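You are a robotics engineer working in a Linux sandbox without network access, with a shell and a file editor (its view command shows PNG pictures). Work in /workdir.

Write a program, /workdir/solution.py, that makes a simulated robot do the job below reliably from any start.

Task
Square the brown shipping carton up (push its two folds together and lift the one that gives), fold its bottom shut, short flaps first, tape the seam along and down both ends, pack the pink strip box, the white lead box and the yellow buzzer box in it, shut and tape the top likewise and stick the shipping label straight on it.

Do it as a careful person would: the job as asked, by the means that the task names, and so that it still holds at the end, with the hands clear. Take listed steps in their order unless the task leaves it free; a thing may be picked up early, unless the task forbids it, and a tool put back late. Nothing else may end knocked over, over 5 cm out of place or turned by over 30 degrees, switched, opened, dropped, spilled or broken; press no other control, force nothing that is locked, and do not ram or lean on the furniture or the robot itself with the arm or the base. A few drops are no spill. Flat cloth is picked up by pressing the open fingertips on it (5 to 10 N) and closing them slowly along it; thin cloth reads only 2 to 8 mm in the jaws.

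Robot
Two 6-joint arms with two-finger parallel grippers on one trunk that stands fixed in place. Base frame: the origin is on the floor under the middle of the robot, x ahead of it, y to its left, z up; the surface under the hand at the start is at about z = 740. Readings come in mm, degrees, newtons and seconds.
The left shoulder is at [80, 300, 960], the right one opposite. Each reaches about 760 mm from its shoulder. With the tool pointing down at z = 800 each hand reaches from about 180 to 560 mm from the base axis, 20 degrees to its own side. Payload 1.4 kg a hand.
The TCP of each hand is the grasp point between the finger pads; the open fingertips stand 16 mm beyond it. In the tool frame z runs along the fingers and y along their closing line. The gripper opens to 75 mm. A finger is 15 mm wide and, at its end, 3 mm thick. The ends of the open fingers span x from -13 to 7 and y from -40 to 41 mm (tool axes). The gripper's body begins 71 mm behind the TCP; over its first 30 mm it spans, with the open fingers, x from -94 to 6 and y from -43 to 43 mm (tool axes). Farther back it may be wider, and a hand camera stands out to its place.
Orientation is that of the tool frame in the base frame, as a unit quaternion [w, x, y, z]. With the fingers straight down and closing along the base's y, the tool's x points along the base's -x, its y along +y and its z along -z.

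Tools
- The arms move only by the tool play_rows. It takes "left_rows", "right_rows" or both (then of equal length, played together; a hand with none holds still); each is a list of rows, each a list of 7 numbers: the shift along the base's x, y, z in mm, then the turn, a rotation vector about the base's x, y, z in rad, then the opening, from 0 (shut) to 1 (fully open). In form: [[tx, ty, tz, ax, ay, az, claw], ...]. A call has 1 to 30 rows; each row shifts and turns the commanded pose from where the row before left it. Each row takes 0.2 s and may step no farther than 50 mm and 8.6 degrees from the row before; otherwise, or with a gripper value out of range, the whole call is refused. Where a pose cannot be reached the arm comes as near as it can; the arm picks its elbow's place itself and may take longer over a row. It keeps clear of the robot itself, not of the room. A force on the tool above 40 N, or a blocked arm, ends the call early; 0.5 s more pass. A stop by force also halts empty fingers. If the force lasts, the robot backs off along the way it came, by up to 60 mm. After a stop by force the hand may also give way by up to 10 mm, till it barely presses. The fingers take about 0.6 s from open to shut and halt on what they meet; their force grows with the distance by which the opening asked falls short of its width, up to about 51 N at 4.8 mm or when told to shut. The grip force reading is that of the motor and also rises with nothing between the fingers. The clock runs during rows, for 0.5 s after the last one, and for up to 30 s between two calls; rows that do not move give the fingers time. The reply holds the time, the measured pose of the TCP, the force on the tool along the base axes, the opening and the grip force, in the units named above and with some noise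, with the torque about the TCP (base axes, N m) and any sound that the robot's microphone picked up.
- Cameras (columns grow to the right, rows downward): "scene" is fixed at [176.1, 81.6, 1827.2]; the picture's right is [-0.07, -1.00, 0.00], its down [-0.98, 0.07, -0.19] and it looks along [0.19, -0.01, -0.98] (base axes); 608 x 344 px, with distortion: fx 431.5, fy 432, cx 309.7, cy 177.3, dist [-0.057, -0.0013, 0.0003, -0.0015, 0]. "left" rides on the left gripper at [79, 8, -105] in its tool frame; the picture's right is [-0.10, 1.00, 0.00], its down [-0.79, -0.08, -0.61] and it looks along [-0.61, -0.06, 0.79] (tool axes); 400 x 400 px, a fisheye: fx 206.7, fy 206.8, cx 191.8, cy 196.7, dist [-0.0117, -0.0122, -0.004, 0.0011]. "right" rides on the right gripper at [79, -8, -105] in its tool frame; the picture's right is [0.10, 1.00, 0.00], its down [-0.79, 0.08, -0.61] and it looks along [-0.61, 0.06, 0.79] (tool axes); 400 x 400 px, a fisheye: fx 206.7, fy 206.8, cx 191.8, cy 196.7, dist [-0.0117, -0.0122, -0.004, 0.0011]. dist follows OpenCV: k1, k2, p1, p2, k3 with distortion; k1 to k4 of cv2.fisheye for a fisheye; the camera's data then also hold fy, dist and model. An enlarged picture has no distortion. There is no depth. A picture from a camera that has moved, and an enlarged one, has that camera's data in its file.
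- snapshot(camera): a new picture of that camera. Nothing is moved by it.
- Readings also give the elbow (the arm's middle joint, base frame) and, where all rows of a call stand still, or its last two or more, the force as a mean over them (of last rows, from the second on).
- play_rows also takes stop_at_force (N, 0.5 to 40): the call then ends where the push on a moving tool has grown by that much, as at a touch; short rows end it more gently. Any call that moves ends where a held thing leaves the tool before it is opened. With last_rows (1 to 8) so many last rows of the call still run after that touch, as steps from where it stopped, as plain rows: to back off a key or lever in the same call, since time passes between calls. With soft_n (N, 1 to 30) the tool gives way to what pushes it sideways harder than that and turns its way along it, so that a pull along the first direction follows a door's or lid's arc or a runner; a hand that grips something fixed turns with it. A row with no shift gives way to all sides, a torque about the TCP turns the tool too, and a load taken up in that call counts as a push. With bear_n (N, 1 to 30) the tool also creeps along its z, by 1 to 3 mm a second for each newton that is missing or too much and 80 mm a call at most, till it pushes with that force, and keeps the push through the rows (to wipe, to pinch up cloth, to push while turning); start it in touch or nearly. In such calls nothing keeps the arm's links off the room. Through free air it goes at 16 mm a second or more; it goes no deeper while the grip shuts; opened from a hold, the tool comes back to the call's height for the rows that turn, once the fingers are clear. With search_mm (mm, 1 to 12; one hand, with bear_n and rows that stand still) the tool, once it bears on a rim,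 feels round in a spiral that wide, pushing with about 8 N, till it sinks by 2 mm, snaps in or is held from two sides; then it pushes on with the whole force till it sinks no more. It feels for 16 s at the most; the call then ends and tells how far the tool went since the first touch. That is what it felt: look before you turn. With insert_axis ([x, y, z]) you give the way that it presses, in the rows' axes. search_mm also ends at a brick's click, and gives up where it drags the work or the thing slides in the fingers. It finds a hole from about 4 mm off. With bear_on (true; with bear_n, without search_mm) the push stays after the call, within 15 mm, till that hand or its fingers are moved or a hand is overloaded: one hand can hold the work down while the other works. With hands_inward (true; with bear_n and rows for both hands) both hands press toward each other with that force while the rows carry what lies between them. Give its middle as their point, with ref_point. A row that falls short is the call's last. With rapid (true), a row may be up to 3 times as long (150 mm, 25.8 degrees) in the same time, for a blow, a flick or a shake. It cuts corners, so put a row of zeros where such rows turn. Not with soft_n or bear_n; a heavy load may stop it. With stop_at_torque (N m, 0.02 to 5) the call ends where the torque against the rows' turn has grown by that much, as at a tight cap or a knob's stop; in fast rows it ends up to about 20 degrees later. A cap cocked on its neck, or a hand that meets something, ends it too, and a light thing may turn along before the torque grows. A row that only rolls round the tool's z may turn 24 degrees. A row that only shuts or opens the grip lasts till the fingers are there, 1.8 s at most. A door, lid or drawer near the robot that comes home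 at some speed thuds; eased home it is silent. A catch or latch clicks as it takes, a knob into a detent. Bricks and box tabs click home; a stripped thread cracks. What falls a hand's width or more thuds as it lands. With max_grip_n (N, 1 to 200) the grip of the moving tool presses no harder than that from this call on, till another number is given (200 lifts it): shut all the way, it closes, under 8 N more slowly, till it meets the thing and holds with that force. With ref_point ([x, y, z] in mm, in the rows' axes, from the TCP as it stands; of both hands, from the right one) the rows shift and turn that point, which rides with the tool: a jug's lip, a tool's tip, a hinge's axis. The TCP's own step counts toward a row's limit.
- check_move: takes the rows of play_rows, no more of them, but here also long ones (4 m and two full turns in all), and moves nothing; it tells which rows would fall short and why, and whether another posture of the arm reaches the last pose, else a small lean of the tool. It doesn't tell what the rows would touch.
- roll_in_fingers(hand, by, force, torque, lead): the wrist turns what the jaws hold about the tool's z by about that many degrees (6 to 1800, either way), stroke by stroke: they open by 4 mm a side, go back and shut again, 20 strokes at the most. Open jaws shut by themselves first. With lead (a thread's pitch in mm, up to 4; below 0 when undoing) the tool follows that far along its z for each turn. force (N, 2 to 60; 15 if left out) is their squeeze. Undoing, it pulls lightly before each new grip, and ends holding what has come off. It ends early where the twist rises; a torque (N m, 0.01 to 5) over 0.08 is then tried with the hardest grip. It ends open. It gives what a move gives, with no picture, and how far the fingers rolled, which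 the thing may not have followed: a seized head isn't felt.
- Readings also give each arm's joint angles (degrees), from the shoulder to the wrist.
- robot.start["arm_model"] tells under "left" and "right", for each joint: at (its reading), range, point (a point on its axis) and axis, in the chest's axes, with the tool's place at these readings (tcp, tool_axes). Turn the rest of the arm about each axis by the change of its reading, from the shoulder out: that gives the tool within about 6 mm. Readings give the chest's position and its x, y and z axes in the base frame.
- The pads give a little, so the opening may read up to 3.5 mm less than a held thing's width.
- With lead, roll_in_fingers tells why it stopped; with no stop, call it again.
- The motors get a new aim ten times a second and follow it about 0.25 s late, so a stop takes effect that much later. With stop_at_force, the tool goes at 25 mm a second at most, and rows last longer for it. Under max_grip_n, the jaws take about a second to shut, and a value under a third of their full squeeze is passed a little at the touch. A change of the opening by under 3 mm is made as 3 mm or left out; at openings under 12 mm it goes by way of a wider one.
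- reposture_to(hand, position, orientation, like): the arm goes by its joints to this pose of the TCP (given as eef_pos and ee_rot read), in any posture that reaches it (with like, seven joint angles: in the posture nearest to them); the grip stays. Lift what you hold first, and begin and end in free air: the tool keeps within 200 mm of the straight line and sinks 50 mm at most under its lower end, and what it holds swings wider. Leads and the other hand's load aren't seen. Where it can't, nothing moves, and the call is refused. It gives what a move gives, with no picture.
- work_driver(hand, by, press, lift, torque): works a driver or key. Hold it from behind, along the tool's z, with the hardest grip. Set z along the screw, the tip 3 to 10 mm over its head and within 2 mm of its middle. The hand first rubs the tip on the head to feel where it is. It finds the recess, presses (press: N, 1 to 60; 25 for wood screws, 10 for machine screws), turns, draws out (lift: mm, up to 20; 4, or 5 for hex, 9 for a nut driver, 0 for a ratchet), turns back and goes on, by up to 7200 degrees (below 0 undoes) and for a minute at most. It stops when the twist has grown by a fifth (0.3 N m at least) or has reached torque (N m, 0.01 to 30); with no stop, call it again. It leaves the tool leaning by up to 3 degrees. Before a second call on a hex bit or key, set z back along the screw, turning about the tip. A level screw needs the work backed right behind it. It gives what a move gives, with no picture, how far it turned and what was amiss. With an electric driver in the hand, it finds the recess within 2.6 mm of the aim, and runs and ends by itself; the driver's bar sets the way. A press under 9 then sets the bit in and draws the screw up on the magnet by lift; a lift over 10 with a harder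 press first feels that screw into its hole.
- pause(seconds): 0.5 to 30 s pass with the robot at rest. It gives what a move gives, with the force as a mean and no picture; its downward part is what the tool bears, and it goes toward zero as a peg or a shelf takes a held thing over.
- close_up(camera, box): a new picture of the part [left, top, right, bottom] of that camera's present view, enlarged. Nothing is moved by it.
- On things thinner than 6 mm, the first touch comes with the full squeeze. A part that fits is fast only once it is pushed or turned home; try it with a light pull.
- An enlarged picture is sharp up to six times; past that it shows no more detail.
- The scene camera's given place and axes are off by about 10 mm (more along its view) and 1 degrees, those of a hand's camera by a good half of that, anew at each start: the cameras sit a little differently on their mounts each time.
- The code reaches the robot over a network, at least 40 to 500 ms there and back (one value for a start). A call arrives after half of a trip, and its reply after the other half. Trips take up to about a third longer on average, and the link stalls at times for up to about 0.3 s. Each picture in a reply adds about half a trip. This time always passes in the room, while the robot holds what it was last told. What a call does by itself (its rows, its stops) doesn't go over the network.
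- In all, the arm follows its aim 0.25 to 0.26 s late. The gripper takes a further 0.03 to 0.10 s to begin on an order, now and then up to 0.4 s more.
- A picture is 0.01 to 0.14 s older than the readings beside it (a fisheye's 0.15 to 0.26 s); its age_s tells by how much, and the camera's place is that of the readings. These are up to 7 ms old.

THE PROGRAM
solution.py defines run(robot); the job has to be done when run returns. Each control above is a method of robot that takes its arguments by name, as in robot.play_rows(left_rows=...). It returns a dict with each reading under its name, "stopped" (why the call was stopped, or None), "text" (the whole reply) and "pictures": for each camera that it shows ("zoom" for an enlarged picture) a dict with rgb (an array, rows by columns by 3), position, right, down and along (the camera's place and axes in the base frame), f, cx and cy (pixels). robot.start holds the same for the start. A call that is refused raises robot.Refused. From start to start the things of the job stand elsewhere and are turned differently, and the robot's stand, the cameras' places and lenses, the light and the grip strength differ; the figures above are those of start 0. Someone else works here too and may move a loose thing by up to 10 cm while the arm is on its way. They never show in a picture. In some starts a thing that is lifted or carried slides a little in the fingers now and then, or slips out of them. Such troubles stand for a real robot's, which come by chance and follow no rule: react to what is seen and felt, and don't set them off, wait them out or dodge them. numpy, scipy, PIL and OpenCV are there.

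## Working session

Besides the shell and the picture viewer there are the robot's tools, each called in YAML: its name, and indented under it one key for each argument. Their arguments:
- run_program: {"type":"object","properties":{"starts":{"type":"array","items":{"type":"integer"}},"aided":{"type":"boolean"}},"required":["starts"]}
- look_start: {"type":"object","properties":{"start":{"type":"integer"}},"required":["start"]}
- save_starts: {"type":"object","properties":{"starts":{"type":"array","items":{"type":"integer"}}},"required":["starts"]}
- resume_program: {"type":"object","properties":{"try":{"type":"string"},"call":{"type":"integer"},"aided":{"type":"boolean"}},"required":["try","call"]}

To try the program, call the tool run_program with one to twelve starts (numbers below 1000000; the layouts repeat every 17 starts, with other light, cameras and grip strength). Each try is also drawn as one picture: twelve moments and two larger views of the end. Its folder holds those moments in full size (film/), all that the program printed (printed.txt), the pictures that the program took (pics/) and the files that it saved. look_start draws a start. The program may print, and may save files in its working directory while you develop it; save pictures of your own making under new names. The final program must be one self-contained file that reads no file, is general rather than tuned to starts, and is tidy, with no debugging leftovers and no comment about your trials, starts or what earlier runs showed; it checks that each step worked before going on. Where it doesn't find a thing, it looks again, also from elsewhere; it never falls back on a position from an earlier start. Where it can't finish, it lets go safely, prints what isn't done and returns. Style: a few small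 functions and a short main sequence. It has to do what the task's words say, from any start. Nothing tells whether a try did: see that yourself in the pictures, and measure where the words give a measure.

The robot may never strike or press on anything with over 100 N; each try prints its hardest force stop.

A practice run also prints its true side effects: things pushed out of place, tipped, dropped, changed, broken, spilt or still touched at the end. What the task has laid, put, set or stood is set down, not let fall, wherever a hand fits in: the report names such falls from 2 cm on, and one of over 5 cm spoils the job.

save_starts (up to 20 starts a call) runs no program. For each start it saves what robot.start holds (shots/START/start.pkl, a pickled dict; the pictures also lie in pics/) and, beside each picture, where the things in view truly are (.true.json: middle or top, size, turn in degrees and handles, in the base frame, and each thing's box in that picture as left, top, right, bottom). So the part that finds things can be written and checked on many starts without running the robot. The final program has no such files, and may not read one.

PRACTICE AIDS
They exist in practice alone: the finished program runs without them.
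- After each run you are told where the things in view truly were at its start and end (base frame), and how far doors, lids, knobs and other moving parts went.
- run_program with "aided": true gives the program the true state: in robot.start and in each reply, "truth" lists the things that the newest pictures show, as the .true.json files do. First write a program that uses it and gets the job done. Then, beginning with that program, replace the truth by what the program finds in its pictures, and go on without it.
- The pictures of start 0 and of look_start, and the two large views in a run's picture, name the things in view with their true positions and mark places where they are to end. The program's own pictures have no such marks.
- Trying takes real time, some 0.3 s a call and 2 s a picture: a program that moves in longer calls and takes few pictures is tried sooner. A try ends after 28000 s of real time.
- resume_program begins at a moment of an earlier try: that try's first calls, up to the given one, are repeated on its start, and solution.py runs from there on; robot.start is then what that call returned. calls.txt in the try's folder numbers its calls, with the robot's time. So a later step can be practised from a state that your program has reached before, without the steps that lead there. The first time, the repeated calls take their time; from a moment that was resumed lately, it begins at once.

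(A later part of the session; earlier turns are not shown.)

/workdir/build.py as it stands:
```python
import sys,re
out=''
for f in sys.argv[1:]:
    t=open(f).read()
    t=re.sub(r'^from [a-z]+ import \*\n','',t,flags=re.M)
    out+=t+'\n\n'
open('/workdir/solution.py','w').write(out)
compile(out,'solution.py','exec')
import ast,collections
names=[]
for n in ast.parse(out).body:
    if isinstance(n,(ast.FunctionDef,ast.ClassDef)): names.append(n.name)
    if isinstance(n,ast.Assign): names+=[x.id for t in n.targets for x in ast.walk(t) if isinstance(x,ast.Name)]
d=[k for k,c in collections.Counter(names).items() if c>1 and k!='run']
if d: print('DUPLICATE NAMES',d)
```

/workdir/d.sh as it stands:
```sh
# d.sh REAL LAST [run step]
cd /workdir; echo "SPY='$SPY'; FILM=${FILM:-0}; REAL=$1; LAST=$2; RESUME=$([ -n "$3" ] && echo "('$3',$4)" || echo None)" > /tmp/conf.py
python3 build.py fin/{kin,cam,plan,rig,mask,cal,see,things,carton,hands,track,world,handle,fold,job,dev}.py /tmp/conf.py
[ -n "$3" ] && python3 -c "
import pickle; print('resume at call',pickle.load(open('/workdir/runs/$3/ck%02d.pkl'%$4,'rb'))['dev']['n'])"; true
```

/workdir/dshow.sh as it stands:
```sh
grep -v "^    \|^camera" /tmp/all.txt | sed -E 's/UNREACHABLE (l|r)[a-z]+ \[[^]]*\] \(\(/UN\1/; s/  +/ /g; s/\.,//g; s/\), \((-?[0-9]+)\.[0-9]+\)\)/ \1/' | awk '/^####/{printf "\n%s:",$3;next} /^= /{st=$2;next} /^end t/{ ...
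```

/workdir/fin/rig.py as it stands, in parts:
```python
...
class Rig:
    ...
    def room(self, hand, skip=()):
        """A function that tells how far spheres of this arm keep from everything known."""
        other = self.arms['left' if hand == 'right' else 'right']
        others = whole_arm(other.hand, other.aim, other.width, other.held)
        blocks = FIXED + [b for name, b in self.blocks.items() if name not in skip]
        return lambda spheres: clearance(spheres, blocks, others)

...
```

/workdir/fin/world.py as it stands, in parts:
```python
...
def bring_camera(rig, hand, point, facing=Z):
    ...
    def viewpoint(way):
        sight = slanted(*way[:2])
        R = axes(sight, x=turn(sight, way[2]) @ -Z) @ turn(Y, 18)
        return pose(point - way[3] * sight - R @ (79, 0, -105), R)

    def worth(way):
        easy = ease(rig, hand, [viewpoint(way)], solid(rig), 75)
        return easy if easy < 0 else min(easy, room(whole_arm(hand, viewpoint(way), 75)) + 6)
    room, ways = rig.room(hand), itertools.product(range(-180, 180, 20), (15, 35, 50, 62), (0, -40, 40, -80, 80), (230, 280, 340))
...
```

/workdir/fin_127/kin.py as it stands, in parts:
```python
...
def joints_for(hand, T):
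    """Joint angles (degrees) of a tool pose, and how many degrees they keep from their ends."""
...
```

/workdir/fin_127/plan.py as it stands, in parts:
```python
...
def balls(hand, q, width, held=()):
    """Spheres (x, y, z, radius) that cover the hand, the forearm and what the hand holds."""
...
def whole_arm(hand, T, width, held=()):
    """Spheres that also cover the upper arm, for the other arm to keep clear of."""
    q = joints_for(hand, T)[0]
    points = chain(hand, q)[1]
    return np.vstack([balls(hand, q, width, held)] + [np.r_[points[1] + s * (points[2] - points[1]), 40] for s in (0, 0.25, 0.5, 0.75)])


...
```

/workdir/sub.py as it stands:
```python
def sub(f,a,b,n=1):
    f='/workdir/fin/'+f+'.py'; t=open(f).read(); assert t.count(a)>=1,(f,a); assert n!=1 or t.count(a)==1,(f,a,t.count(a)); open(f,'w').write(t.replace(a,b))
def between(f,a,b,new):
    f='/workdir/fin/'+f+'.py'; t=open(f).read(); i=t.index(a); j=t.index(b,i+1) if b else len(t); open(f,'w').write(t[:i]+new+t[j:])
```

```bash
cd /workdir && cat dall.sh; python3 dry.py 0 | tail -c 600; sed -n 40,62p dry.py | cut -c1-160
```

```text
cd /workdir; (python3 dry.py 0 1 2 3 4 5 6 7 8 > /tmp/a.txt &  python3 dry.py 9 10 11 12 13 14 15 16 > /tmp/b.txt; wait); cat /tmp/a.txt /tmp/b.txt | sed 's/np.float64//; s/array//' | grep -v "^    " | cut -c1-110 > /tmp/all.txt
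bash dshow.sh
-26.  23.  54.]
    near 36 4 [-26.  31.  50.]
    near 46 4 [-27.  41.  45.]
    near 56 4 [-29.  51.  38.]
= tape_seam cpu 5 t 647
site (-20, -60, -8) worth 8
shy 0
turning grip 25 10
camera left (-100, 35, -40, 280) -1 0.76
camera right (80, 50, -40, 230) -0 0.78
    bare [0, 0, 0]
= put_gun_back cpu 0 t 668
turning grip 25 10
= stick_label cpu 2 t 759
label grip (40, 38) 10
site (0, 0, -10) worth 10
shy 1
camera left (-180, 15, 80, 230) -1 0.97
camera left (-120, 50, 0, 230) -0 0.95
camera right (80, 35, -80, 230) -0 0.91
    label at (array([0., 0.]), np.float64(0.0))
end t 762 calls 387
def arrived(*a): return True
def span(rig): rig.robot.sp=getattr(rig.robot,'sp',400)-20; return rig.robot.sp
Arm.effort=lambda s,q,p: np.zeros(6)
Arm.strain=lambda s: np.zeros(6)
def locate(rig,name): return remember(rig,name,rig.things[name])
def glance(*a): return []
def track(views,guess,loose): return guess,1
def tracked(*a): pass
def bare_lengths(*a): return [0,0,0]
def see_gun_in_hand(*a): pass
def label_on(*a): return np.eye(4)
def covered(v,w,*a): return 0 if 'white' in w else 1
Rig.look=lambda *a:None
def keep(*a,**k): pass
DEV={'n':0}
def one(n):
    OUT.clear(); rig=Rig(Fake()); l=LAY[n]; tb=l['table']
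    rig.edge=(tb[:3,3]-tb[:3,1]*tb[1,3])[0]; rig.wall=(tb[:3,3]+tb[:3,0]*(400-tb[0,3]))[1]
    rig.blocks={'wall':(pose((0,rig.wall+500,1000)),(2000,500,1000)),'leaflet':(l['foot']@pose((100,0,130)),vec(100,235,180))}
    for k in FINDERS: remember(rig,k,l[k])
    log('#### layout',n,'edge %.0f wall %.0f'%(rig.edge,rig.wall),'foot',l['foot'][:2,3])
    note_carton(rig,flat_carton(rig.things.pop('flat'))); del rig.blocks['flat']
    for k,(step,_) in enumerate(STEPS):
```

```bash
cd /workdir && python3 - <<'E'
from sub import *
sub('world',"room(whole_arm(hand, viewpoint(way), 75)) + 6)","room(balls(hand, joints_for(hand, viewpoint(way))[0], 75)) + 6)")
E
sed -i 's/^def label_on(\*a): return np.eye(4)/&\nSK=[0]\ndef label_skew(*a): SK[0]+=1; return (-5,0)[(SK[0]-1)%2]/' dry.py; bash d.sh 1 99; bash dall.sh | grep -o "FAIL[^;]*\|UNREACH[^;]*\|TIGHT[^;]*\|Error.*" | sort | uniq -c | head -20; grep "^camera" /tmp/all.txt | awk '{print $2, $(NF-1), $NF}' | sort | uniq -c | sort -k3 -n | head -40 | paste - - - -
```

```text
      5 right 7 0.84	      4 right 9 0.82	      1 right 10 0.65	      1 right 10 0.76
      1 right 10 0.84	      1 right 10 0.86	      1 right 10 0.89	      1 right 10 1.00
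      2 right 10 0.61	      3 right 10 0.67	     15 right 10 0.71	     16 right 10 0.99
     17 left 10 0.97	     23 left 10 0.99	     28 left 10 1.00	
```

run_program:
  starts: [119,120,121,128,129,130,131,133,134,136,125,123]
  aided: true

```text
start 119: the program ran to its end; ended at 1209 s after 993 calls; force stops 0; side effects: none; picture: runs/132_start119/film.png
truly, at the start (base frame, mm): brown shipping carton middle [392.0, 86.0, 742.0], turned -87.0 degrees; pink strip box middle [420.0, 270.0, 758.0], turned 171.0 degrees; brown shipping carton inside top [348.0, 84.0, 818.0], turned -87.0 degrees; white lead box middle [317.0, 406.0, 759.0], turned -175.0 degrees; yellow buzzer box middle [477.0, 471.0, 757.0], turned 65.0 degrees; shipping label middle [613.0, -229.0, 815.0], turned -101.0 degrees; brown shipping carton back bottom flap middle [311.0, -68.0, 751.0], turned to 0.0 degrees (shut 90.0, open 0.0); brown shipping carton front bottom flap middle [303.0, 81.0, 742.0], turned to 0.0 degrees (shut 90.0, open 0.0); brown shipping carton back wall middle [400.0, -64.0, 751.0], turned to 178.0 degrees (shut 90.0, open 0.0); brown shipping carton left bottom flap middle [306.0, 117.0, 748.0], turned to 0.0 degrees (shut 90.0, open 0.0); brown shipping carton left wall middle [390.0, 121.0, 748.0], turned to 2.0 degrees (shut 90.0, open 0.0); brown shipping carton back top flap middle [489.0, -59.0, 751.0], turned to 0.0 degrees (shut 90.0, open 0.0); brown shipping carton front top flap middle [481.0, 91.0, 742.0], turned to 0.0 degrees (shut 90.0, open 0.0); brown shipping carton left top flap middle [475.0, 126.0, 748.0], turned to 0.0 degrees (shut 90.0, open 0.0); leaflet middle [710.0, 144.0, 873.0], turned -80.0 degrees
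truly, at the end (base frame, mm): brown shipping carton middle [488.0, 23.0, 792.0], turned -95.0 degrees; shipping label middle [384.0, 29.0, 845.0], turned -6.0 degrees; brown shipping carton left top flap middle [418.0, 99.0, 839.0], turned to 89.8 degrees (shut 90.0, open 0.0); brown shipping carton left wall middle [420.0, 137.0, 792.0], turned to 87.4 degrees (shut 90.0, open 0.0); brown shipping carton right top flap middle [403.0, -48.0, 839.0], turned to 89.8 degrees (shut 90.0, open 0.0); brown shipping carton right wall middle [402.0, -86.0, 792.0], turned to 87.4 degrees (shut 90.0, open 0.0); red tape gun middle [543.0, -391.0, 769.0], turned -10.0 degrees; brown shipping carton back top flap middle [372.0, 26.0, 843.0], turned to 90.1 degrees (shut 90.0, open 0.0); brown shipping carton back wall middle [334.0, 29.0, 792.0], turned to 92.6 degrees (shut 90.0, open 0.0); brown shipping carton front top flap middle [450.0, 26.0, 843.0], turned to 90.1 degrees (shut 90.0, open 0.0); label feeder middle [638.0, -234.0, 777.0], turned -101.0 degrees
truly, parts that move: brown shipping carton back bottom flap turns from 90 (shut) to 0 (open) degrees: 0 at the start, -7.2 to 90.3 on the way, 90 at the end; brown shipping carton front bottom flap turns from 90 (shut) to 0 (open) degrees: 0 at the start, -1.7 to 90.3 on the way, 90 at the end; brown shipping carton back wall turns from 90 (shut) to 0 (open) degrees: 178 at the start, 57.4 to 178 on the way, 92.6 at the end; brown shipping carton left bottom flap turns from 90 (shut) to 0 (open) degrees: 0 at the start, 0 to 121.4 on the way, 89.7 at the end; brown shipping carton left wall turns from 90 (shut) to 0 (open) degrees: 2 at the start, 2 to 122.6 on the way, 87.4 at the end; brown shipping carton back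 top flap turns from 90 (shut) to 0 (open) degrees: 0 at the start, -1.5 to 90.3 on the way, 90.1 at the end; brown shipping carton front top flap turns from 90 (shut) to 0 (open) degrees: 0 at the start, -7.7 to 90.3 on the way, 90.1 at the end; brown shipping carton left top flap turns from 90 (shut) to 0 (open) degrees: 0 at the start, -1.5 to 127.2 on the way, 89.8 at the end

start 120: the program ran to its end; ended at 753 s after 581 calls; force stops 0; side effects: none; picture: runs/132_start120/film.png
truly, at the start (base frame, mm): brown shipping carton middle [414.0, 28.0, 742.0], turned -85.0 degrees; pink strip box middle [407.0, 228.0, 758.0], turned -69.0 degrees; brown shipping carton inside top [370.0, 24.0, 818.0], turned -85.0 degrees; white lead box middle [397.0, 392.0, 759.0], turned -108.0 degrees; yellow buzzer box middle [522.0, 283.0, 757.0], turned -89.0 degrees; shipping label middle [536.0, -283.0, 815.0], turned -85.0 degrees; brown shipping carton left bottom flap middle [327.0, 56.0, 748.0], turned to 0.0 degrees (shut 90.0, open 0.0); brown shipping carton left wall middle [412.0, 63.0, 748.0], turned to 2.0 degrees (shut 90.0, open 0.0); brown shipping carton front bottom flap middle [326.0, 21.0, 742.0], turned to 0.0 degrees (shut 90.0, open 0.0); brown shipping carton left top flap middle [496.0, 69.0, 748.0], turned to 0.0 degrees (shut 90.0, open 0.0); brown shipping carton front top flap middle [503.0, 35.0, 742.0], turned to 0.0 degrees (shut 90.0, open 0.0); red tape gun middle [537.0, -466.0, 769.0], turned 0.0 degrees; label feeder middle [562.0, -281.0, 777.0], turned -85.0 degrees; brown shipping carton back bottom flap middle [338.0, -129.0, 751.0], turned to 0.0 degrees (shut 90.0, open 0.0); brown shipping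 carton back wall middle [426.0, -122.0, 751.0], turned to 178.0 degrees (shut 90.0, open 0.0); brown shipping carton back top flap middle [515.0, -115.0, 751.0], turned to 0.0 degrees (shut 90.0, open 0.0)
truly, at the end (base frame, mm): brown shipping carton middle [299.0, -238.0, 866.0], turned -90.0 degrees; pink strip box middle [348.0, 492.0, 758.0], turned 1.0 degrees; brown shipping carton inside top [375.0, -238.0, 911.0], turned -90.0 degrees; white lead box middle [397.0, 392.0, 759.0], turned -108.0 degrees; yellow buzzer box middle [493.0, 373.0, 757.0], turned 1.0 degrees; shipping label middle [536.0, -283.0, 815.0], turned -85.0 degrees; brown shipping carton right bottom flap middle [376.0, -346.0, 951.0], turned to -0.9 degrees (shut 90.0, open 0.0); brown shipping carton front bottom flap middle [299.0, -238.0, 955.0], turned to 0.1 degrees (shut 90.0, open 0.0); brown shipping carton right wall middle [376.0, -345.0, 866.0], turned to 93.8 degrees (shut 90.0, open 0.0); brown shipping carton back bottom flap middle [452.0, -228.0, 955.0], turned to 0.4 degrees (shut 90.0, open 0.0); brown shipping carton left bottom flap middle [375.0, -122.0, 951.0], turned to 1.4 degrees (shut 90.0, open 0.0); brown shipping carton back wall middle [452.0, -228.0, 866.0], turned to 86.2 degrees (shut 90.0, open 0.0); brown shipping carton right top flap middle [375.0, -345.0, 782.0], turned to -0.0 degrees (shut 90.0, open 0.0); brown shipping carton front top flap middle [299.0, -238.0, 778.0], turned to 0.4 degrees (shut 90.0, open 0.0); brown shipping carton left wall middle [375.0, -121.0, 866.0], turned to 93.8 degrees (shut 90.0, open 0.0); brown shipping carton back top flap middle [452.0, -228.0, 778.0], turned to 0.6 degrees (shut 90.0, open 0.0)
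truly, parts that move: brown shipping carton left bottom flap turns from 90 (shut) to 0 (open) degrees: 0 at the start, 0 to 13.5 on the way, 1.4 at the end; brown shipping carton left wall turns from 90 (shut) to 0 (open) degrees: 2 at the start, 2 to 133.7 on the way, 93.8 at the end; brown shipping carton front bottom flap turns from 90 (shut) to 0 (open) degrees: 0 at the start, 0 to 0.1 on the way, 0.1 at the end; brown shipping carton left top flap turns from 90 (shut) to 0 (open) degrees: 0 at the start, -1.8 to 0 on the way, -1.1 at the end; brown shipping carton front top flap turns from 90 (shut) to 0 (open) degrees: 0 at the start, -1.1 to 8.5 on the way, 0.4 at the end; brown shipping carton back bottom flap turns from 90 (shut) to 0 (open) degrees: 0 at the start, -2 to 7.6 on the way, 0.4 at the end; brown shipping carton back wall turns from 90 (shut) to 0 (open) degrees: 178 at the start, 46.3 to 178 on the way, 86.2 at the end; brown shipping carton back top flap turns from 90 (shut) to 0 (open) degrees: 0 at the start, -0.5 to 5.4 on the way, 0.6 at the end

start 121: the program ran to its end; ended at 1346 s after 1152 calls; force stops 0; side effects: none; picture: runs/132_start121/film.png
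truly, at the start (base frame, mm): pink strip box middle [428.0, 278.0, 758.0], turned 28.0 degrees; brown shipping carton inside top [414.0, -21.0, 818.0], turned -72.0 degrees; white lead box middle [602.0, 291.0, 759.0], turned 30.0 degrees; yellow buzzer box middle [696.0, 48.0, 757.0], turned 9.0 degrees; shipping label middle [652.0, -299.0, 815.0], turned -115.0 degrees; brown shipping carton left bottom flap middle [365.0, 0.0, 748.0], turned to 0.0 degrees (shut 90.0, open 0.0); brown shipping carton front bottom flap middle [372.0, -35.0, 742.0], turned to 0.0 degrees (shut 90.0, open 0.0); brown shipping carton back bottom flap middle [418.0, -178.0, 751.0], turned to 0.0 degrees (shut 90.0, open 0.0); brown shipping carton left wall middle [446.0, 26.0, 748.0], turned to 2.0 degrees (shut 90.0, open 0.0); brown shipping carton left top flap middle [527.0, 52.0, 748.0], turned to 0.0 degrees (shut 90.0, open 0.0); brown shipping carton back wall middle [502.0, -150.0, 751.0], turned to 178.0 degrees (shut 90.0, open 0.0); brown shipping carton front top flap middle [541.0, 19.0, 742.0], turned to 0.0 degrees (shut 90.0, open 0.0); brown shipping carton back top flap middle [587.0, -123.0, 751.0], turned to 0.0 degrees (shut 90.0, open 0.0)
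truly, at the end (base frame, mm): brown shipping carton middle [501.0, 5.0, 792.0], turned -88.0 degrees; shipping label middle [399.0, 2.0, 845.0], turned 2.0 degrees; brown shipping carton left top flap middle [423.0, 72.0, 839.0], turned to 89.7 degrees (shut 90.0, open 0.0); brown shipping carton left wall middle [420.0, 111.0, 792.0], turned to 87.4 degrees (shut 90.0, open 0.0); brown shipping carton right top flap middle [426.0, -75.0, 839.0], turned to 89.7 degrees (shut 90.0, open 0.0); brown shipping carton right wall middle [429.0, -113.0, 792.0], turned to 87.4 degrees (shut 90.0, open 0.0); brown shipping carton back top flap middle [386.0, -6.0, 843.0], turned to 90.0 degrees (shut 90.0, open 0.0); brown shipping carton front top flap middle [463.0, 3.0, 843.0], turned to 90.0 degrees (shut 90.0, open 0.0); brown shipping carton back wall middle [348.0, -7.0, 792.0], turned to 92.6 degrees (shut 90.0, open 0.0)
truly, parts that move: brown shipping carton left bottom flap turns from 90 (shut) to 0 (open) degrees: 0 at the start, 0 to 123.7 on the way, 89.7 at the end; brown shipping carton front bottom flap turns from 90 (shut) to 0 (open) degrees: 0 at the start, -1.9 to 90.3 on the way, 90 at the end; brown shipping carton back bottom flap turns from 90 (shut) to 0 (open) degrees: 0 at the start, -7 to 90.3 on the way, 90 at the end; brown shipping carton left wall turns from 90 (shut) to 0 (open) degrees: 2 at the start, 2 to 117.1 on the way, 87.4 at the end; brown shipping carton left top flap turns from 90 (shut) to 0 (open) degrees: 0 at the start, -1.3 to 123.3 on the way, 89.7 at the end; brown shipping carton back wall turns from 90 (shut) to 0 (open) degrees: 178 at the start, 62.9 to 178 on the way, 92.6 at the end; brown shipping carton front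 top flap turns from 90 (shut) to 0 (open) degrees: 0 at the start, -7.2 to 90.3 on the way, 90 at the end; brown shipping carton back top flap turns from 90 (shut) to 0 (open) degrees: 0 at the start, -1.8 to 90.4 on the way, 90 at the end

start 128: the program ran to its end; ended at 1269 s after 961 calls; force stops 0; side effects: none; picture: runs/132_start128/film.png
truly, at the start (base frame, mm): brown shipping carton middle [339.0, -27.0, 742.0], turned -94.0 degrees; pink strip box middle [303.0, 176.0, 758.0], turned -9.0 degrees; brown shipping carton inside top [295.0, -24.0, 818.0], turned -94.0 degrees; white lead box middle [240.0, 327.0, 759.0], turned -108.0 degrees; yellow buzzer box middle [400.0, 366.0, 757.0], turned 80.0 degrees; shipping label middle [544.0, -361.0, 815.0], turned -96.0 degrees; brown shipping carton back wall middle [329.0, -177.0, 751.0], turned to 178.0 degrees (shut 90.0, open 0.0); brown shipping carton back bottom flap middle [241.0, -171.0, 751.0], turned to 0.0 degrees (shut 90.0, open 0.0); brown shipping carton front bottom flap middle [251.0, -21.0, 742.0], turned to 0.0 degrees (shut 90.0, open 0.0); brown shipping carton left wall middle [342.0, 8.0, 748.0], turned to 2.0 degrees (shut 90.0, open 0.0); brown shipping carton left bottom flap middle [257.0, 14.0, 748.0], turned to 0.0 degrees (shut 90.0, open 0.0); brown shipping carton back top flap middle [418.0, -183.0, 751.0], turned to 0.0 degrees (shut 90.0, open 0.0); brown shipping carton front top flap middle [428.0, -33.0, 742.0], turned to 0.0 degrees (shut 90.0, open 0.0); brown shipping carton left top flap middle [427.0, 2.0, 748.0], turned to 0.0 degrees (shut 90.0, open 0.0); leaflet middle [576.0, 21.0, 873.0], turned -85.0 degrees; label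 feeder middle [570.0, -364.0, 777.0], turned -96.0 degrees
truly, at the end (base frame, mm): brown shipping carton middle [462.0, 15.0, 792.0], turned -79.0 degrees; shipping label middle [357.0, -12.0, 845.0], turned 10.0 degrees; red tape gun middle [334.0, -490.0, 769.0], turned 24.0 degrees; brown shipping carton left top flap middle [375.0, 70.0, 839.0], turned to 89.8 degrees (shut 90.0, open 0.0); brown shipping carton left wall middle [366.0, 107.0, 792.0], turned to 87.4 degrees (shut 90.0, open 0.0); brown shipping carton right top flap middle [400.0, -75.0, 839.0], turned to 89.8 degrees (shut 90.0, open 0.0); brown shipping carton right wall middle [408.0, -113.0, 792.0], turned to 87.4 degrees (shut 90.0, open 0.0); label feeder middle [570.0, -364.0, 777.0], turned -96.0 degrees; brown shipping carton front top flap middle [425.0, 8.0, 843.0], turned to 90.1 degrees (shut 90.0, open 0.0); brown shipping carton back top flap middle [350.0, -13.0, 843.0], turned to 90.1 degrees (shut 90.0, open 0.0); brown shipping carton back wall middle [313.0, -20.0, 792.0], turned to 92.6 degrees (shut 90.0, open 0.0)
truly, parts that move: brown shipping carton back wall turns from 90 (shut) to 0 (open) degrees: 178 at the start, 56.5 to 178 on the way, 92.6 at the end; brown shipping carton back bottom flap turns from 90 (shut) to 0 (open) degrees: 0 at the start, -4 to 90.3 on the way, 90 at the end; brown shipping carton front bottom flap turns from 90 (shut) to 0 (open) degrees: 0 at the start, -3.8 to 90.3 on the way, 90 at the end; brown shipping carton left wall turns from 90 (shut) to 0 (open) degrees: 2 at the start, 2 to 123.5 on the way, 87.4 at the end; brown shipping carton left bottom flap turns from 90 (shut) to 0 (open) degrees: 0 at the start, 0 to 101.3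 on the way, 89.7 at the end; brown shipping carton back top flap turns from 90 (shut) to 0 (open) degrees: 0 at the start, -1.9 to 90.3 on the way, 90.1 at the end; brown shipping carton front top flap turns from 90 (shut) to 0 (open) degrees: 0 at the start, -7.5 to 90.3 on the way, 90.1 at the end; brown shipping carton left top flap turns from 90 (shut) to 0 (open) degrees: 0 at the start, -1.6 to 126.6 on the way, 89.8 at the end

start 129: the program ran to its end; ended at 1214 s after 996 calls; force stops 1, the hardest at 40 N; side effects: none; picture: runs/132_start129/film.png
truly, at the start (base frame, mm): brown shipping carton middle [445.0, 8.0, 742.0], turned -76.0 degrees; pink strip box middle [524.0, 225.0, 758.0], turned -31.0 degrees; brown shipping carton inside top [401.0, -2.0, 818.0], turned -76.0 degrees; white lead box middle [431.0, 377.0, 759.0], turned -73.0 degrees; yellow buzzer box middle [580.0, 341.0, 757.0], turned -178.0 degrees; shipping label middle [695.0, -282.0, 815.0], turned -94.0 degrees; brown shipping carton left bottom flap middle [354.0, 23.0, 748.0], turned to 0.0 degrees (shut 90.0, open 0.0); brown shipping carton front bottom flap middle [358.0, -12.0, 742.0], turned to 0.0 degrees (shut 90.0, open 0.0); brown shipping carton back bottom flap middle [394.0, -158.0, 751.0], turned to 0.0 degrees (shut 90.0, open 0.0); brown shipping carton left wall middle [436.0, 43.0, 748.0], turned to 2.0 degrees (shut 90.0, open 0.0); brown shipping carton back wall middle [480.0, -137.0, 751.0], turned to 178.0 degrees (shut 90.0, open 0.0); brown shipping carton left top flap middle [519.0, 63.0, 748.0], turned to 0.0 degrees (shut 90.0, open 0.0); brown shipping carton front top flap middle [531.0, 29.0, 742.0], turned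 to 0.0 degrees (shut 90.0, open 0.0); brown shipping carton back top flap middle [566.0, -116.0, 751.0], turned to 0.0 degrees (shut 90.0, open 0.0)
truly, at the end (base frame, mm): brown shipping carton middle [493.0, 0.0, 792.0], turned -88.0 degrees; shipping label middle [377.0, 6.0, 845.0], turned 1.0 degrees; red tape gun middle [461.0, -450.0, 769.0], turned 13.0 degrees; brown shipping carton left top flap middle [415.0, 68.0, 839.0], turned to 89.7 degrees (shut 90.0, open 0.0); brown shipping carton left wall middle [413.0, 106.0, 792.0], turned to 87.4 degrees (shut 90.0, open 0.0); brown shipping carton right top flap middle [417.0, -79.0, 839.0], turned to 89.7 degrees (shut 90.0, open 0.0); brown shipping carton right wall middle [420.0, -117.0, 792.0], turned to 87.4 degrees (shut 90.0, open 0.0); brown shipping carton back top flap middle [378.0, -10.0, 843.0], turned to 90.0 degrees (shut 90.0, open 0.0); brown shipping carton front top flap middle [455.0, -1.0, 843.0], turned to 90.0 degrees (shut 90.0, open 0.0); brown shipping carton back wall middle [340.0, -11.0, 792.0], turned to 92.6 degrees (shut 90.0, open 0.0)
truly, parts that move: brown shipping carton left bottom flap turns from 90 (shut) to 0 (open) degrees: 0 at the start, 0 to 122.9 on the way, 89.7 at the end; brown shipping carton front bottom flap turns from 90 (shut) to 0 (open) degrees: 0 at the start, -2.2 to 90.3 on the way, 90 at the end; brown shipping carton back bottom flap turns from 90 (shut) to 0 (open) degrees: 0 at the start, -5.1 to 90.3 on the way, 90 at the end; brown shipping carton left wall turns from 90 (shut) to 0 (open) degrees: 2 at the start, 2 to 114.8 on the way, 87.4 at the end; brown shipping carton back wall turns from 90 (shut) to 0 (open) degrees: 178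 at the start, 65.2 to 178 on the way, 92.6 at the end; brown shipping carton left top flap turns from 90 (shut) to 0 (open) degrees: 0 at the start, -1.5 to 123.4 on the way, 89.7 at the end; brown shipping carton front top flap turns from 90 (shut) to 0 (open) degrees: 0 at the start, -7.5 to 90.3 on the way, 90 at the end; brown shipping carton back top flap turns from 90 (shut) to 0 (open) degrees: 0 at the start, -2.8 to 90.3 on the way, 90 at the end

start 130: the program ran to its end; ended at 1810 s after 1138 calls; force stops 0; side effects: none; picture: runs/132_start130/film.png
truly, at the start (base frame, mm): brown shipping carton middle [370.0, -5.0, 742.0], turned -90.0 degrees; pink strip box middle [435.0, 272.0, 758.0], turned 74.0 degrees; brown shipping carton inside top [325.0, -5.0, 818.0], turned -90.0 degrees; white lead box middle [253.0, 295.0, 759.0], turned 25.0 degrees; yellow buzzer box middle [550.0, 146.0, 757.0], turned 58.0 degrees; shipping label middle [505.0, -350.0, 815.0], turned -90.0 degrees; brown shipping carton left wall middle [370.0, 30.0, 748.0], turned to 2.0 degrees (shut 90.0, open 0.0); brown shipping carton left bottom flap middle [285.0, 30.0, 748.0], turned to 0.0 degrees (shut 90.0, open 0.0); brown shipping carton front bottom flap middle [281.0, -5.0, 742.0], turned to 0.0 degrees (shut 90.0, open 0.0); brown shipping carton back bottom flap middle [281.0, -155.0, 751.0], turned to 0.0 degrees (shut 90.0, open 0.0); brown shipping carton left top flap middle [455.0, 30.0, 748.0], turned to 0.0 degrees (shut 90.0, open 0.0); brown shipping carton back wall middle [370.0, -155.0, 751.0], turned to 178.0 degrees (shut 90.0, open 0.0); brown shipping carton front top flap middle [459.0, -5.0, 742.0], turned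 to 0.0 degrees (shut 90.0, open 0.0); brown shipping carton back top flap middle [459.0, -155.0, 751.0], turned to 0.0 degrees (shut 90.0, open 0.0); leaflet middle [719.0, -30.0, 873.0], turned -90.0 degrees
truly, at the end (base frame, mm): brown shipping carton middle [496.0, 18.0, 792.0], turned -86.0 degrees; shipping label middle [390.0, 9.0, 845.0], turned 3.0 degrees; red tape gun middle [395.0, -476.0, 769.0], turned 10.0 degrees; brown shipping carton left top flap middle [416.0, 82.0, 839.0], turned to 89.7 degrees (shut 90.0, open 0.0); brown shipping carton left wall middle [411.0, 120.0, 792.0], turned to 87.5 degrees (shut 90.0, open 0.0); label feeder middle [531.0, -350.0, 777.0], turned -90.0 degrees; brown shipping carton right top flap middle [424.0, -65.0, 839.0], turned to 89.7 degrees (shut 90.0, open 0.0); brown shipping carton right wall middle [428.0, -103.0, 792.0], turned to 87.5 degrees (shut 90.0, open 0.0); brown shipping carton back top flap middle [381.0, 3.0, 843.0], turned to 90.0 degrees (shut 90.0, open 0.0); brown shipping carton front top flap middle [458.0, 15.0, 843.0], turned to 90.0 degrees (shut 90.0, open 0.0); brown shipping carton back wall middle [343.0, 0.0, 792.0], turned to 92.5 degrees (shut 90.0, open 0.0)
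truly, parts that move: brown shipping carton left wall turns from 90 (shut) to 0 (open) degrees: 2 at the start, 2 to 120.5 on the way, 87.5 at the end; brown shipping carton left bottom flap turns from 90 (shut) to 0 (open) degrees: 0 at the start, 0 to 121.7 on the way, 89.7 at the end; brown shipping carton front bottom flap turns from 90 (shut) to 0 (open) degrees: 0 at the start, -1.8 to 90.3 on the way, 90 at the end; brown shipping carton back bottom flap turns from 90 (shut) to 0 (open) degrees: 0 at the start, -2.9 to 90.3 on the way, 90 at the end; brown shipping carton left top flap turns from 90 (shut) to 0 (open) degrees: 0 at the start, -1.4 to 127.6 on the way, 89.7 at the end; brown shipping carton back wall turns from 90 (shut) to 0 (open) degrees: 178 at the start, 59.5 to 178 on the way, 92.5 at the end; brown shipping carton front top flap turns from 90 (shut) to 0 (open) degrees: 0 at the start, -6.5 to 90.3 on the way, 90 at the end; brown shipping carton back top flap turns from 90 (shut) to 0 (open) degrees: 0 at the start, -3.2 to 90.3 on the way, 90 at the end

start 131: the program ran to its end; ended at 1348 s after 1134 calls; force stops 0; side effects: none; picture: runs/132_start131/film.png
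truly, at the start (base frame, mm): pink strip box middle [338.0, 217.0, 758.0], turned 178.0 degrees; brown shipping carton inside top [368.0, 3.0, 818.0], turned -93.0 degrees; white lead box middle [453.0, 308.0, 759.0], turned 11.0 degrees; yellow buzzer box middle [617.0, 151.0, 757.0], turned -45.0 degrees; shipping label middle [605.0, -335.0, 815.0], turned -83.0 degrees; brown shipping carton back bottom flap middle [315.0, -144.0, 751.0], turned to 0.0 degrees (shut 90.0, open 0.0); brown shipping carton front bottom flap middle [323.0, 5.0, 742.0], turned to 0.0 degrees (shut 90.0, open 0.0); brown shipping carton back wall middle [403.0, -149.0, 751.0], turned to 178.0 degrees (shut 90.0, open 0.0); brown shipping carton left bottom flap middle [329.0, 40.0, 748.0], turned to 0.0 degrees (shut 90.0, open 0.0); brown shipping carton left wall middle [414.0, 35.0, 748.0], turned to 2.0 degrees (shut 90.0, open 0.0); brown shipping carton back top flap middle [492.0, -155.0, 751.0], turned to 0.0 degrees (shut 90.0, open 0.0); brown shipping carton front top flap middle [501.0, -5.0, 742.0], turned to 0.0 degrees (shut 90.0, open 0.0); brown shipping carton left top flap middle [499.0, 30.0, 748.0], turned to 0.0 degrees (shut 90.0, open 0.0); label feeder middle [630.0, -332.0, 777.0], turned -83.0 degrees
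truly, at the end (base frame, mm): brown shipping carton middle [489.0, 23.0, 792.0], turned -84.0 degrees; shipping label middle [379.0, 12.0, 845.0], turned 6.0 degrees; brown shipping carton left top flap middle [407.0, 85.0, 839.0], turned to 89.7 degrees (shut 90.0, open 0.0); brown shipping carton left wall middle [401.0, 122.0, 792.0], turned to 87.4 degrees (shut 90.0, open 0.0); red tape gun middle [475.0, -504.0, 769.0], turned -2.0 degrees; brown shipping carton right top flap middle [419.0, -62.0, 839.0], turned to 89.7 degrees (shut 90.0, open 0.0); brown shipping carton right wall middle [425.0, -100.0, 792.0], turned to 87.4 degrees (shut 90.0, open 0.0); brown shipping carton back top flap middle [375.0, 4.0, 843.0], turned to 90.0 degrees (shut 90.0, open 0.0); brown shipping carton front top flap middle [451.0, 19.0, 843.0], turned to 90.0 degrees (shut 90.0, open 0.0); label feeder middle [630.0, -332.0, 777.0], turned -83.0 degrees; brown shipping carton back wall middle [337.0, 0.0, 792.0], turned to 92.6 degrees (shut 90.0, open 0.0)
truly, parts that move: brown shipping carton back bottom flap turns from 90 (shut) to 0 (open) degrees: 0 at the start, -3.1 to 90.3 on the way, 90 at the end; brown shipping carton front bottom flap turns from 90 (shut) to 0 (open) degrees: 0 at the start, -3.6 to 90.3 on the way, 90 at the end; brown shipping carton back wall turns from 90 (shut) to 0 (open) degrees: 178 at the start, 59.7 to 178 on the way, 92.6 at the end; brown shipping carton left bottom flap turns from 90 (shut) to 0 (open) degrees: 0 at the start, 0 to 121.2 on the way, 89.7 at the end; brown shipping carton left wall turns from 90 (shut) to 0 (open) degrees: 2 at the start, 2 to 120.3 on the way, 87.4 at the end; brown shipping carton back top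 flap turns from 90 (shut) to 0 (open) degrees: 0 at the start, -3.1 to 90.3 on the way, 90 at the end; brown shipping carton front top flap turns from 90 (shut) to 0 (open) degrees: 0 at the start, -6.9 to 90.3 on the way, 90 at the end; brown shipping carton left top flap turns from 90 (shut) to 0 (open) degrees: 0 at the start, -1.5 to 124.6 on the way, 89.7 at the end

start 133: the program ran to its end; ended at 1350 s after 1142 calls; force stops 0; side effects: none; picture: runs/132_start133/film.png
truly, at the start (base frame, mm): pink strip box middle [557.0, -39.0, 758.0], turned 89.0 degrees; brown shipping carton inside top [320.0, -107.0, 818.0], turned -83.0 degrees; white lead box middle [389.0, 237.0, 759.0], turned 34.0 degrees; yellow buzzer box middle [328.0, 114.0, 757.0], turned 42.0 degrees; shipping label middle [594.0, -382.0, 815.0], turned -115.0 degrees; brown shipping carton back wall middle [383.0, -251.0, 751.0], turned to 178.0 degrees (shut 90.0, open 0.0); brown shipping carton back bottom flap middle [295.0, -261.0, 751.0], turned to 0.0 degrees (shut 90.0, open 0.0); brown shipping carton back top flap middle [471.0, -240.0, 751.0], turned to 0.0 degrees (shut 90.0, open 0.0); brown shipping carton front bottom flap middle [276.0, -113.0, 742.0], turned to 0.0 degrees (shut 90.0, open 0.0); brown shipping carton left bottom flap middle [276.0, -77.0, 748.0], turned to 0.0 degrees (shut 90.0, open 0.0); brown shipping carton left wall middle [360.0, -67.0, 748.0], turned to 2.0 degrees (shut 90.0, open 0.0); brown shipping carton front top flap middle [453.0, -91.0, 742.0], turned to 0.0 degrees (shut 90.0, open 0.0); brown shipping carton left top flap middle [445.0, -57.0, 748.0], turned to 0.0 degrees (shut 90.0, open 0.0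); label feeder middle [617.0, -393.0, 777.0], turned -115.0 degrees; red tape gun middle [479.0, -562.0, 769.0], turned 4.0 degrees; leaflet middle [726.0, -84.0, 873.0], turned -93.0 degrees
truly, at the end (base frame, mm): brown shipping carton middle [486.0, 43.0, 792.0], turned -83.0 degrees; shipping label middle [376.0, 31.0, 845.0], turned 7.0 degrees; brown shipping carton left top flap middle [402.0, 104.0, 839.0], turned to 89.7 degrees (shut 90.0, open 0.0); brown shipping carton left wall middle [396.0, 142.0, 792.0], turned to 87.5 degrees (shut 90.0, open 0.0); brown shipping carton right top flap middle [417.0, -43.0, 839.0], turned to 89.7 degrees (shut 90.0, open 0.0); brown shipping carton right wall middle [424.0, -80.0, 792.0], turned to 87.5 degrees (shut 90.0, open 0.0); red tape gun middle [481.0, -565.0, 769.0], turned 3.0 degrees; brown shipping carton back top flap middle [372.0, 23.0, 843.0], turned to 90.0 degrees (shut 90.0, open 0.0); label feeder middle [617.0, -393.0, 777.0], turned -115.0 degrees; brown shipping carton front top flap middle [448.0, 39.0, 843.0], turned to 90.1 degrees (shut 90.0, open 0.0); brown shipping carton back wall middle [334.0, 18.0, 792.0], turned to 92.5 degrees (shut 90.0, open 0.0)
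truly, parts that move: brown shipping carton back wall turns from 90 (shut) to 0 (open) degrees: 178 at the start, 60.8 to 178 on the way, 92.5 at the end; brown shipping carton back bottom flap turns from 90 (shut) to 0 (open) degrees: 0 at the start, -7.2 to 90.3 on the way, 90 at the end; brown shipping carton back top flap turns from 90 (shut) to 0 (open) degrees: 0 at the start, -3 to 90.2 on the way, 90 at the end; brown shipping carton front bottom flap turns from 90 (shut) to 0 (open) degrees: 0 at the start, -3.1 to 90.3 on the way, 90 at the end; brown shipping carton left bottom flap turns from 90 (shut) to 0 (open) degrees: 0 at the start, 0 to 116.7 on the way, 89.7 at the end; brown shipping carton left wall turns from 90 (shut) to 0 (open) degrees: 2 at the start, 2 to 119.2 on the way, 87.5 at the end; brown shipping carton front top flap turns from 90 (shut) to 0 (open) degrees: 0 at the start, -7.1 to 90.3 on the way, 90.1 at the end; brown shipping carton left top flap turns from 90 (shut) to 0 (open) degrees: 0 at the start, -0.7 to 125.7 on the way, 89.7 at the end

start 134: the program ran to its end; ended at 1590 s after 1339 calls; force stops 2, the hardest at 40 N; side effects: none; picture: runs/132_start134/film.png
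truly, at the start (base frame, mm): pink strip box middle [366.0, 252.0, 758.0], turned 144.0 degrees; brown shipping carton inside top [311.0, 31.0, 818.0], turned -122.0 degrees; white lead box middle [220.0, 367.0, 759.0], turned -120.0 degrees; yellow buzzer box middle [423.0, 382.0, 757.0], turned 95.0 degrees; shipping label middle [460.0, -293.0, 815.0], turned -90.0 degrees; red tape gun middle [344.0, -436.0, 769.0], turned -2.0 degrees; brown shipping carton left bottom flap middle [295.0, 82.0, 748.0], turned to 0.0 degrees (shut 90.0, open 0.0); brown shipping carton front bottom flap middle [273.0, 54.0, 742.0], turned to 0.0 degrees (shut 90.0, open 0.0); brown shipping carton left wall middle [367.0, 38.0, 748.0], turned to 2.0 degrees (shut 90.0, open 0.0); label feeder middle [486.0, -293.0, 777.0], turned -90.0 degrees; brown shipping carton right top flap middle [325.0, -194.0, 744.0], turned to -0.0 degrees (shut 90.0, open 0.0); brown shipping carton back top flap middle [346.0, -166.0, 751.0], turned to 0.0 degrees (shut 90.0, open 0.0); brown shipping carton left top flap middle [440.0, -7.0, 748.0], turned to 0.0 degrees (shut 90.0, open 0.0); brown shipping carton right wall middle [252.0, -150.0, 744.0], turned to 2.0 degrees (shut 90.0, open 0.0); brown shipping carton front top flap middle [425.0, -39.0, 742.0], turned to 0.0 degrees (shut 90.0, open 0.0); brown shipping carton back wall middle [271.0, -120.0, 751.0], turned to 178.0 degrees (shut 90.0, open 0.0)
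truly, at the end (base frame, mm): brown shipping carton middle [489.0, 17.0, 792.0], turned -87.0 degrees; shipping label middle [387.0, 13.0, 845.0], turned 2.0 degrees; red tape gun middle [351.0, -436.0, 769.0], turned -2.0 degrees; label feeder middle [487.0, -292.0, 777.0], turned -90.0 degrees; brown shipping carton left top flap middle [410.0, 83.0, 839.0], turned to 89.8 degrees (shut 90.0, open 0.0); brown shipping carton left wall middle [406.0, 121.0, 792.0], turned to 87.4 degrees (shut 90.0, open 0.0); brown shipping carton right top flap middle [416.0, -64.0, 839.0], turned to 89.8 degrees (shut 90.0, open 0.0); brown shipping carton right wall middle [419.0, -102.0, 792.0], turned to 87.4 degrees (shut 90.0, open 0.0); brown shipping carton back top flap middle [375.0, 4.0, 843.0], turned to 90.1 degrees (shut 90.0, open 0.0); brown shipping carton front top flap middle [451.0, 15.0, 843.0], turned to 90.1 degrees (shut 90.0, open 0.0); brown shipping carton back wall middle [336.0, 2.0, 792.0], turned to 92.6 degrees (shut 90.0, open 0.0)
truly, parts that move: brown shipping carton left bottom flap turns from 90 (shut) to 0 (open) degrees: 0 at the start, 0 to 122 on the way, 89.7 at the end; brown shipping carton front bottom flap turns from 90 (shut) to 0 (open) degrees: 0 at the start, -2.5 to 90.3 on the way, 90 at the end; brown shipping carton left wall turns from 90 (shut) to 0 (open) degrees: 2 at the start, 2 to 119 on the way, 87.4 at the end; brown shipping carton right top flap turns from 90 (shut) to 0 (open) degrees: -0 at the start, -0 to 125.1 on the way, 89.8 at the end; brown shipping carton back top flap turns from 90 (shut) to 0 (open) degrees: 0 at the start, -2.7 to 90.3 on the way, 90.1 at the end; brown shipping carton left top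 flap turns from 90 (shut) to 0 (open) degrees: 0 at the start, 0 to 126.3 on the way, 89.8 at the end; brown shipping carton right wall turns from 90 (shut) to 0 (open) degrees: 2 at the start, 2 to 119 on the way, 87.4 at the end; brown shipping carton front top flap turns from 90 (shut) to 0 (open) degrees: 0 at the start, -7 to 90.3 on the way, 90.1 at the end

start 136: the program ran to its end; ended at 1339 s after 1042 calls; force stops 0; side effects: none; picture: runs/132_start136/film.png
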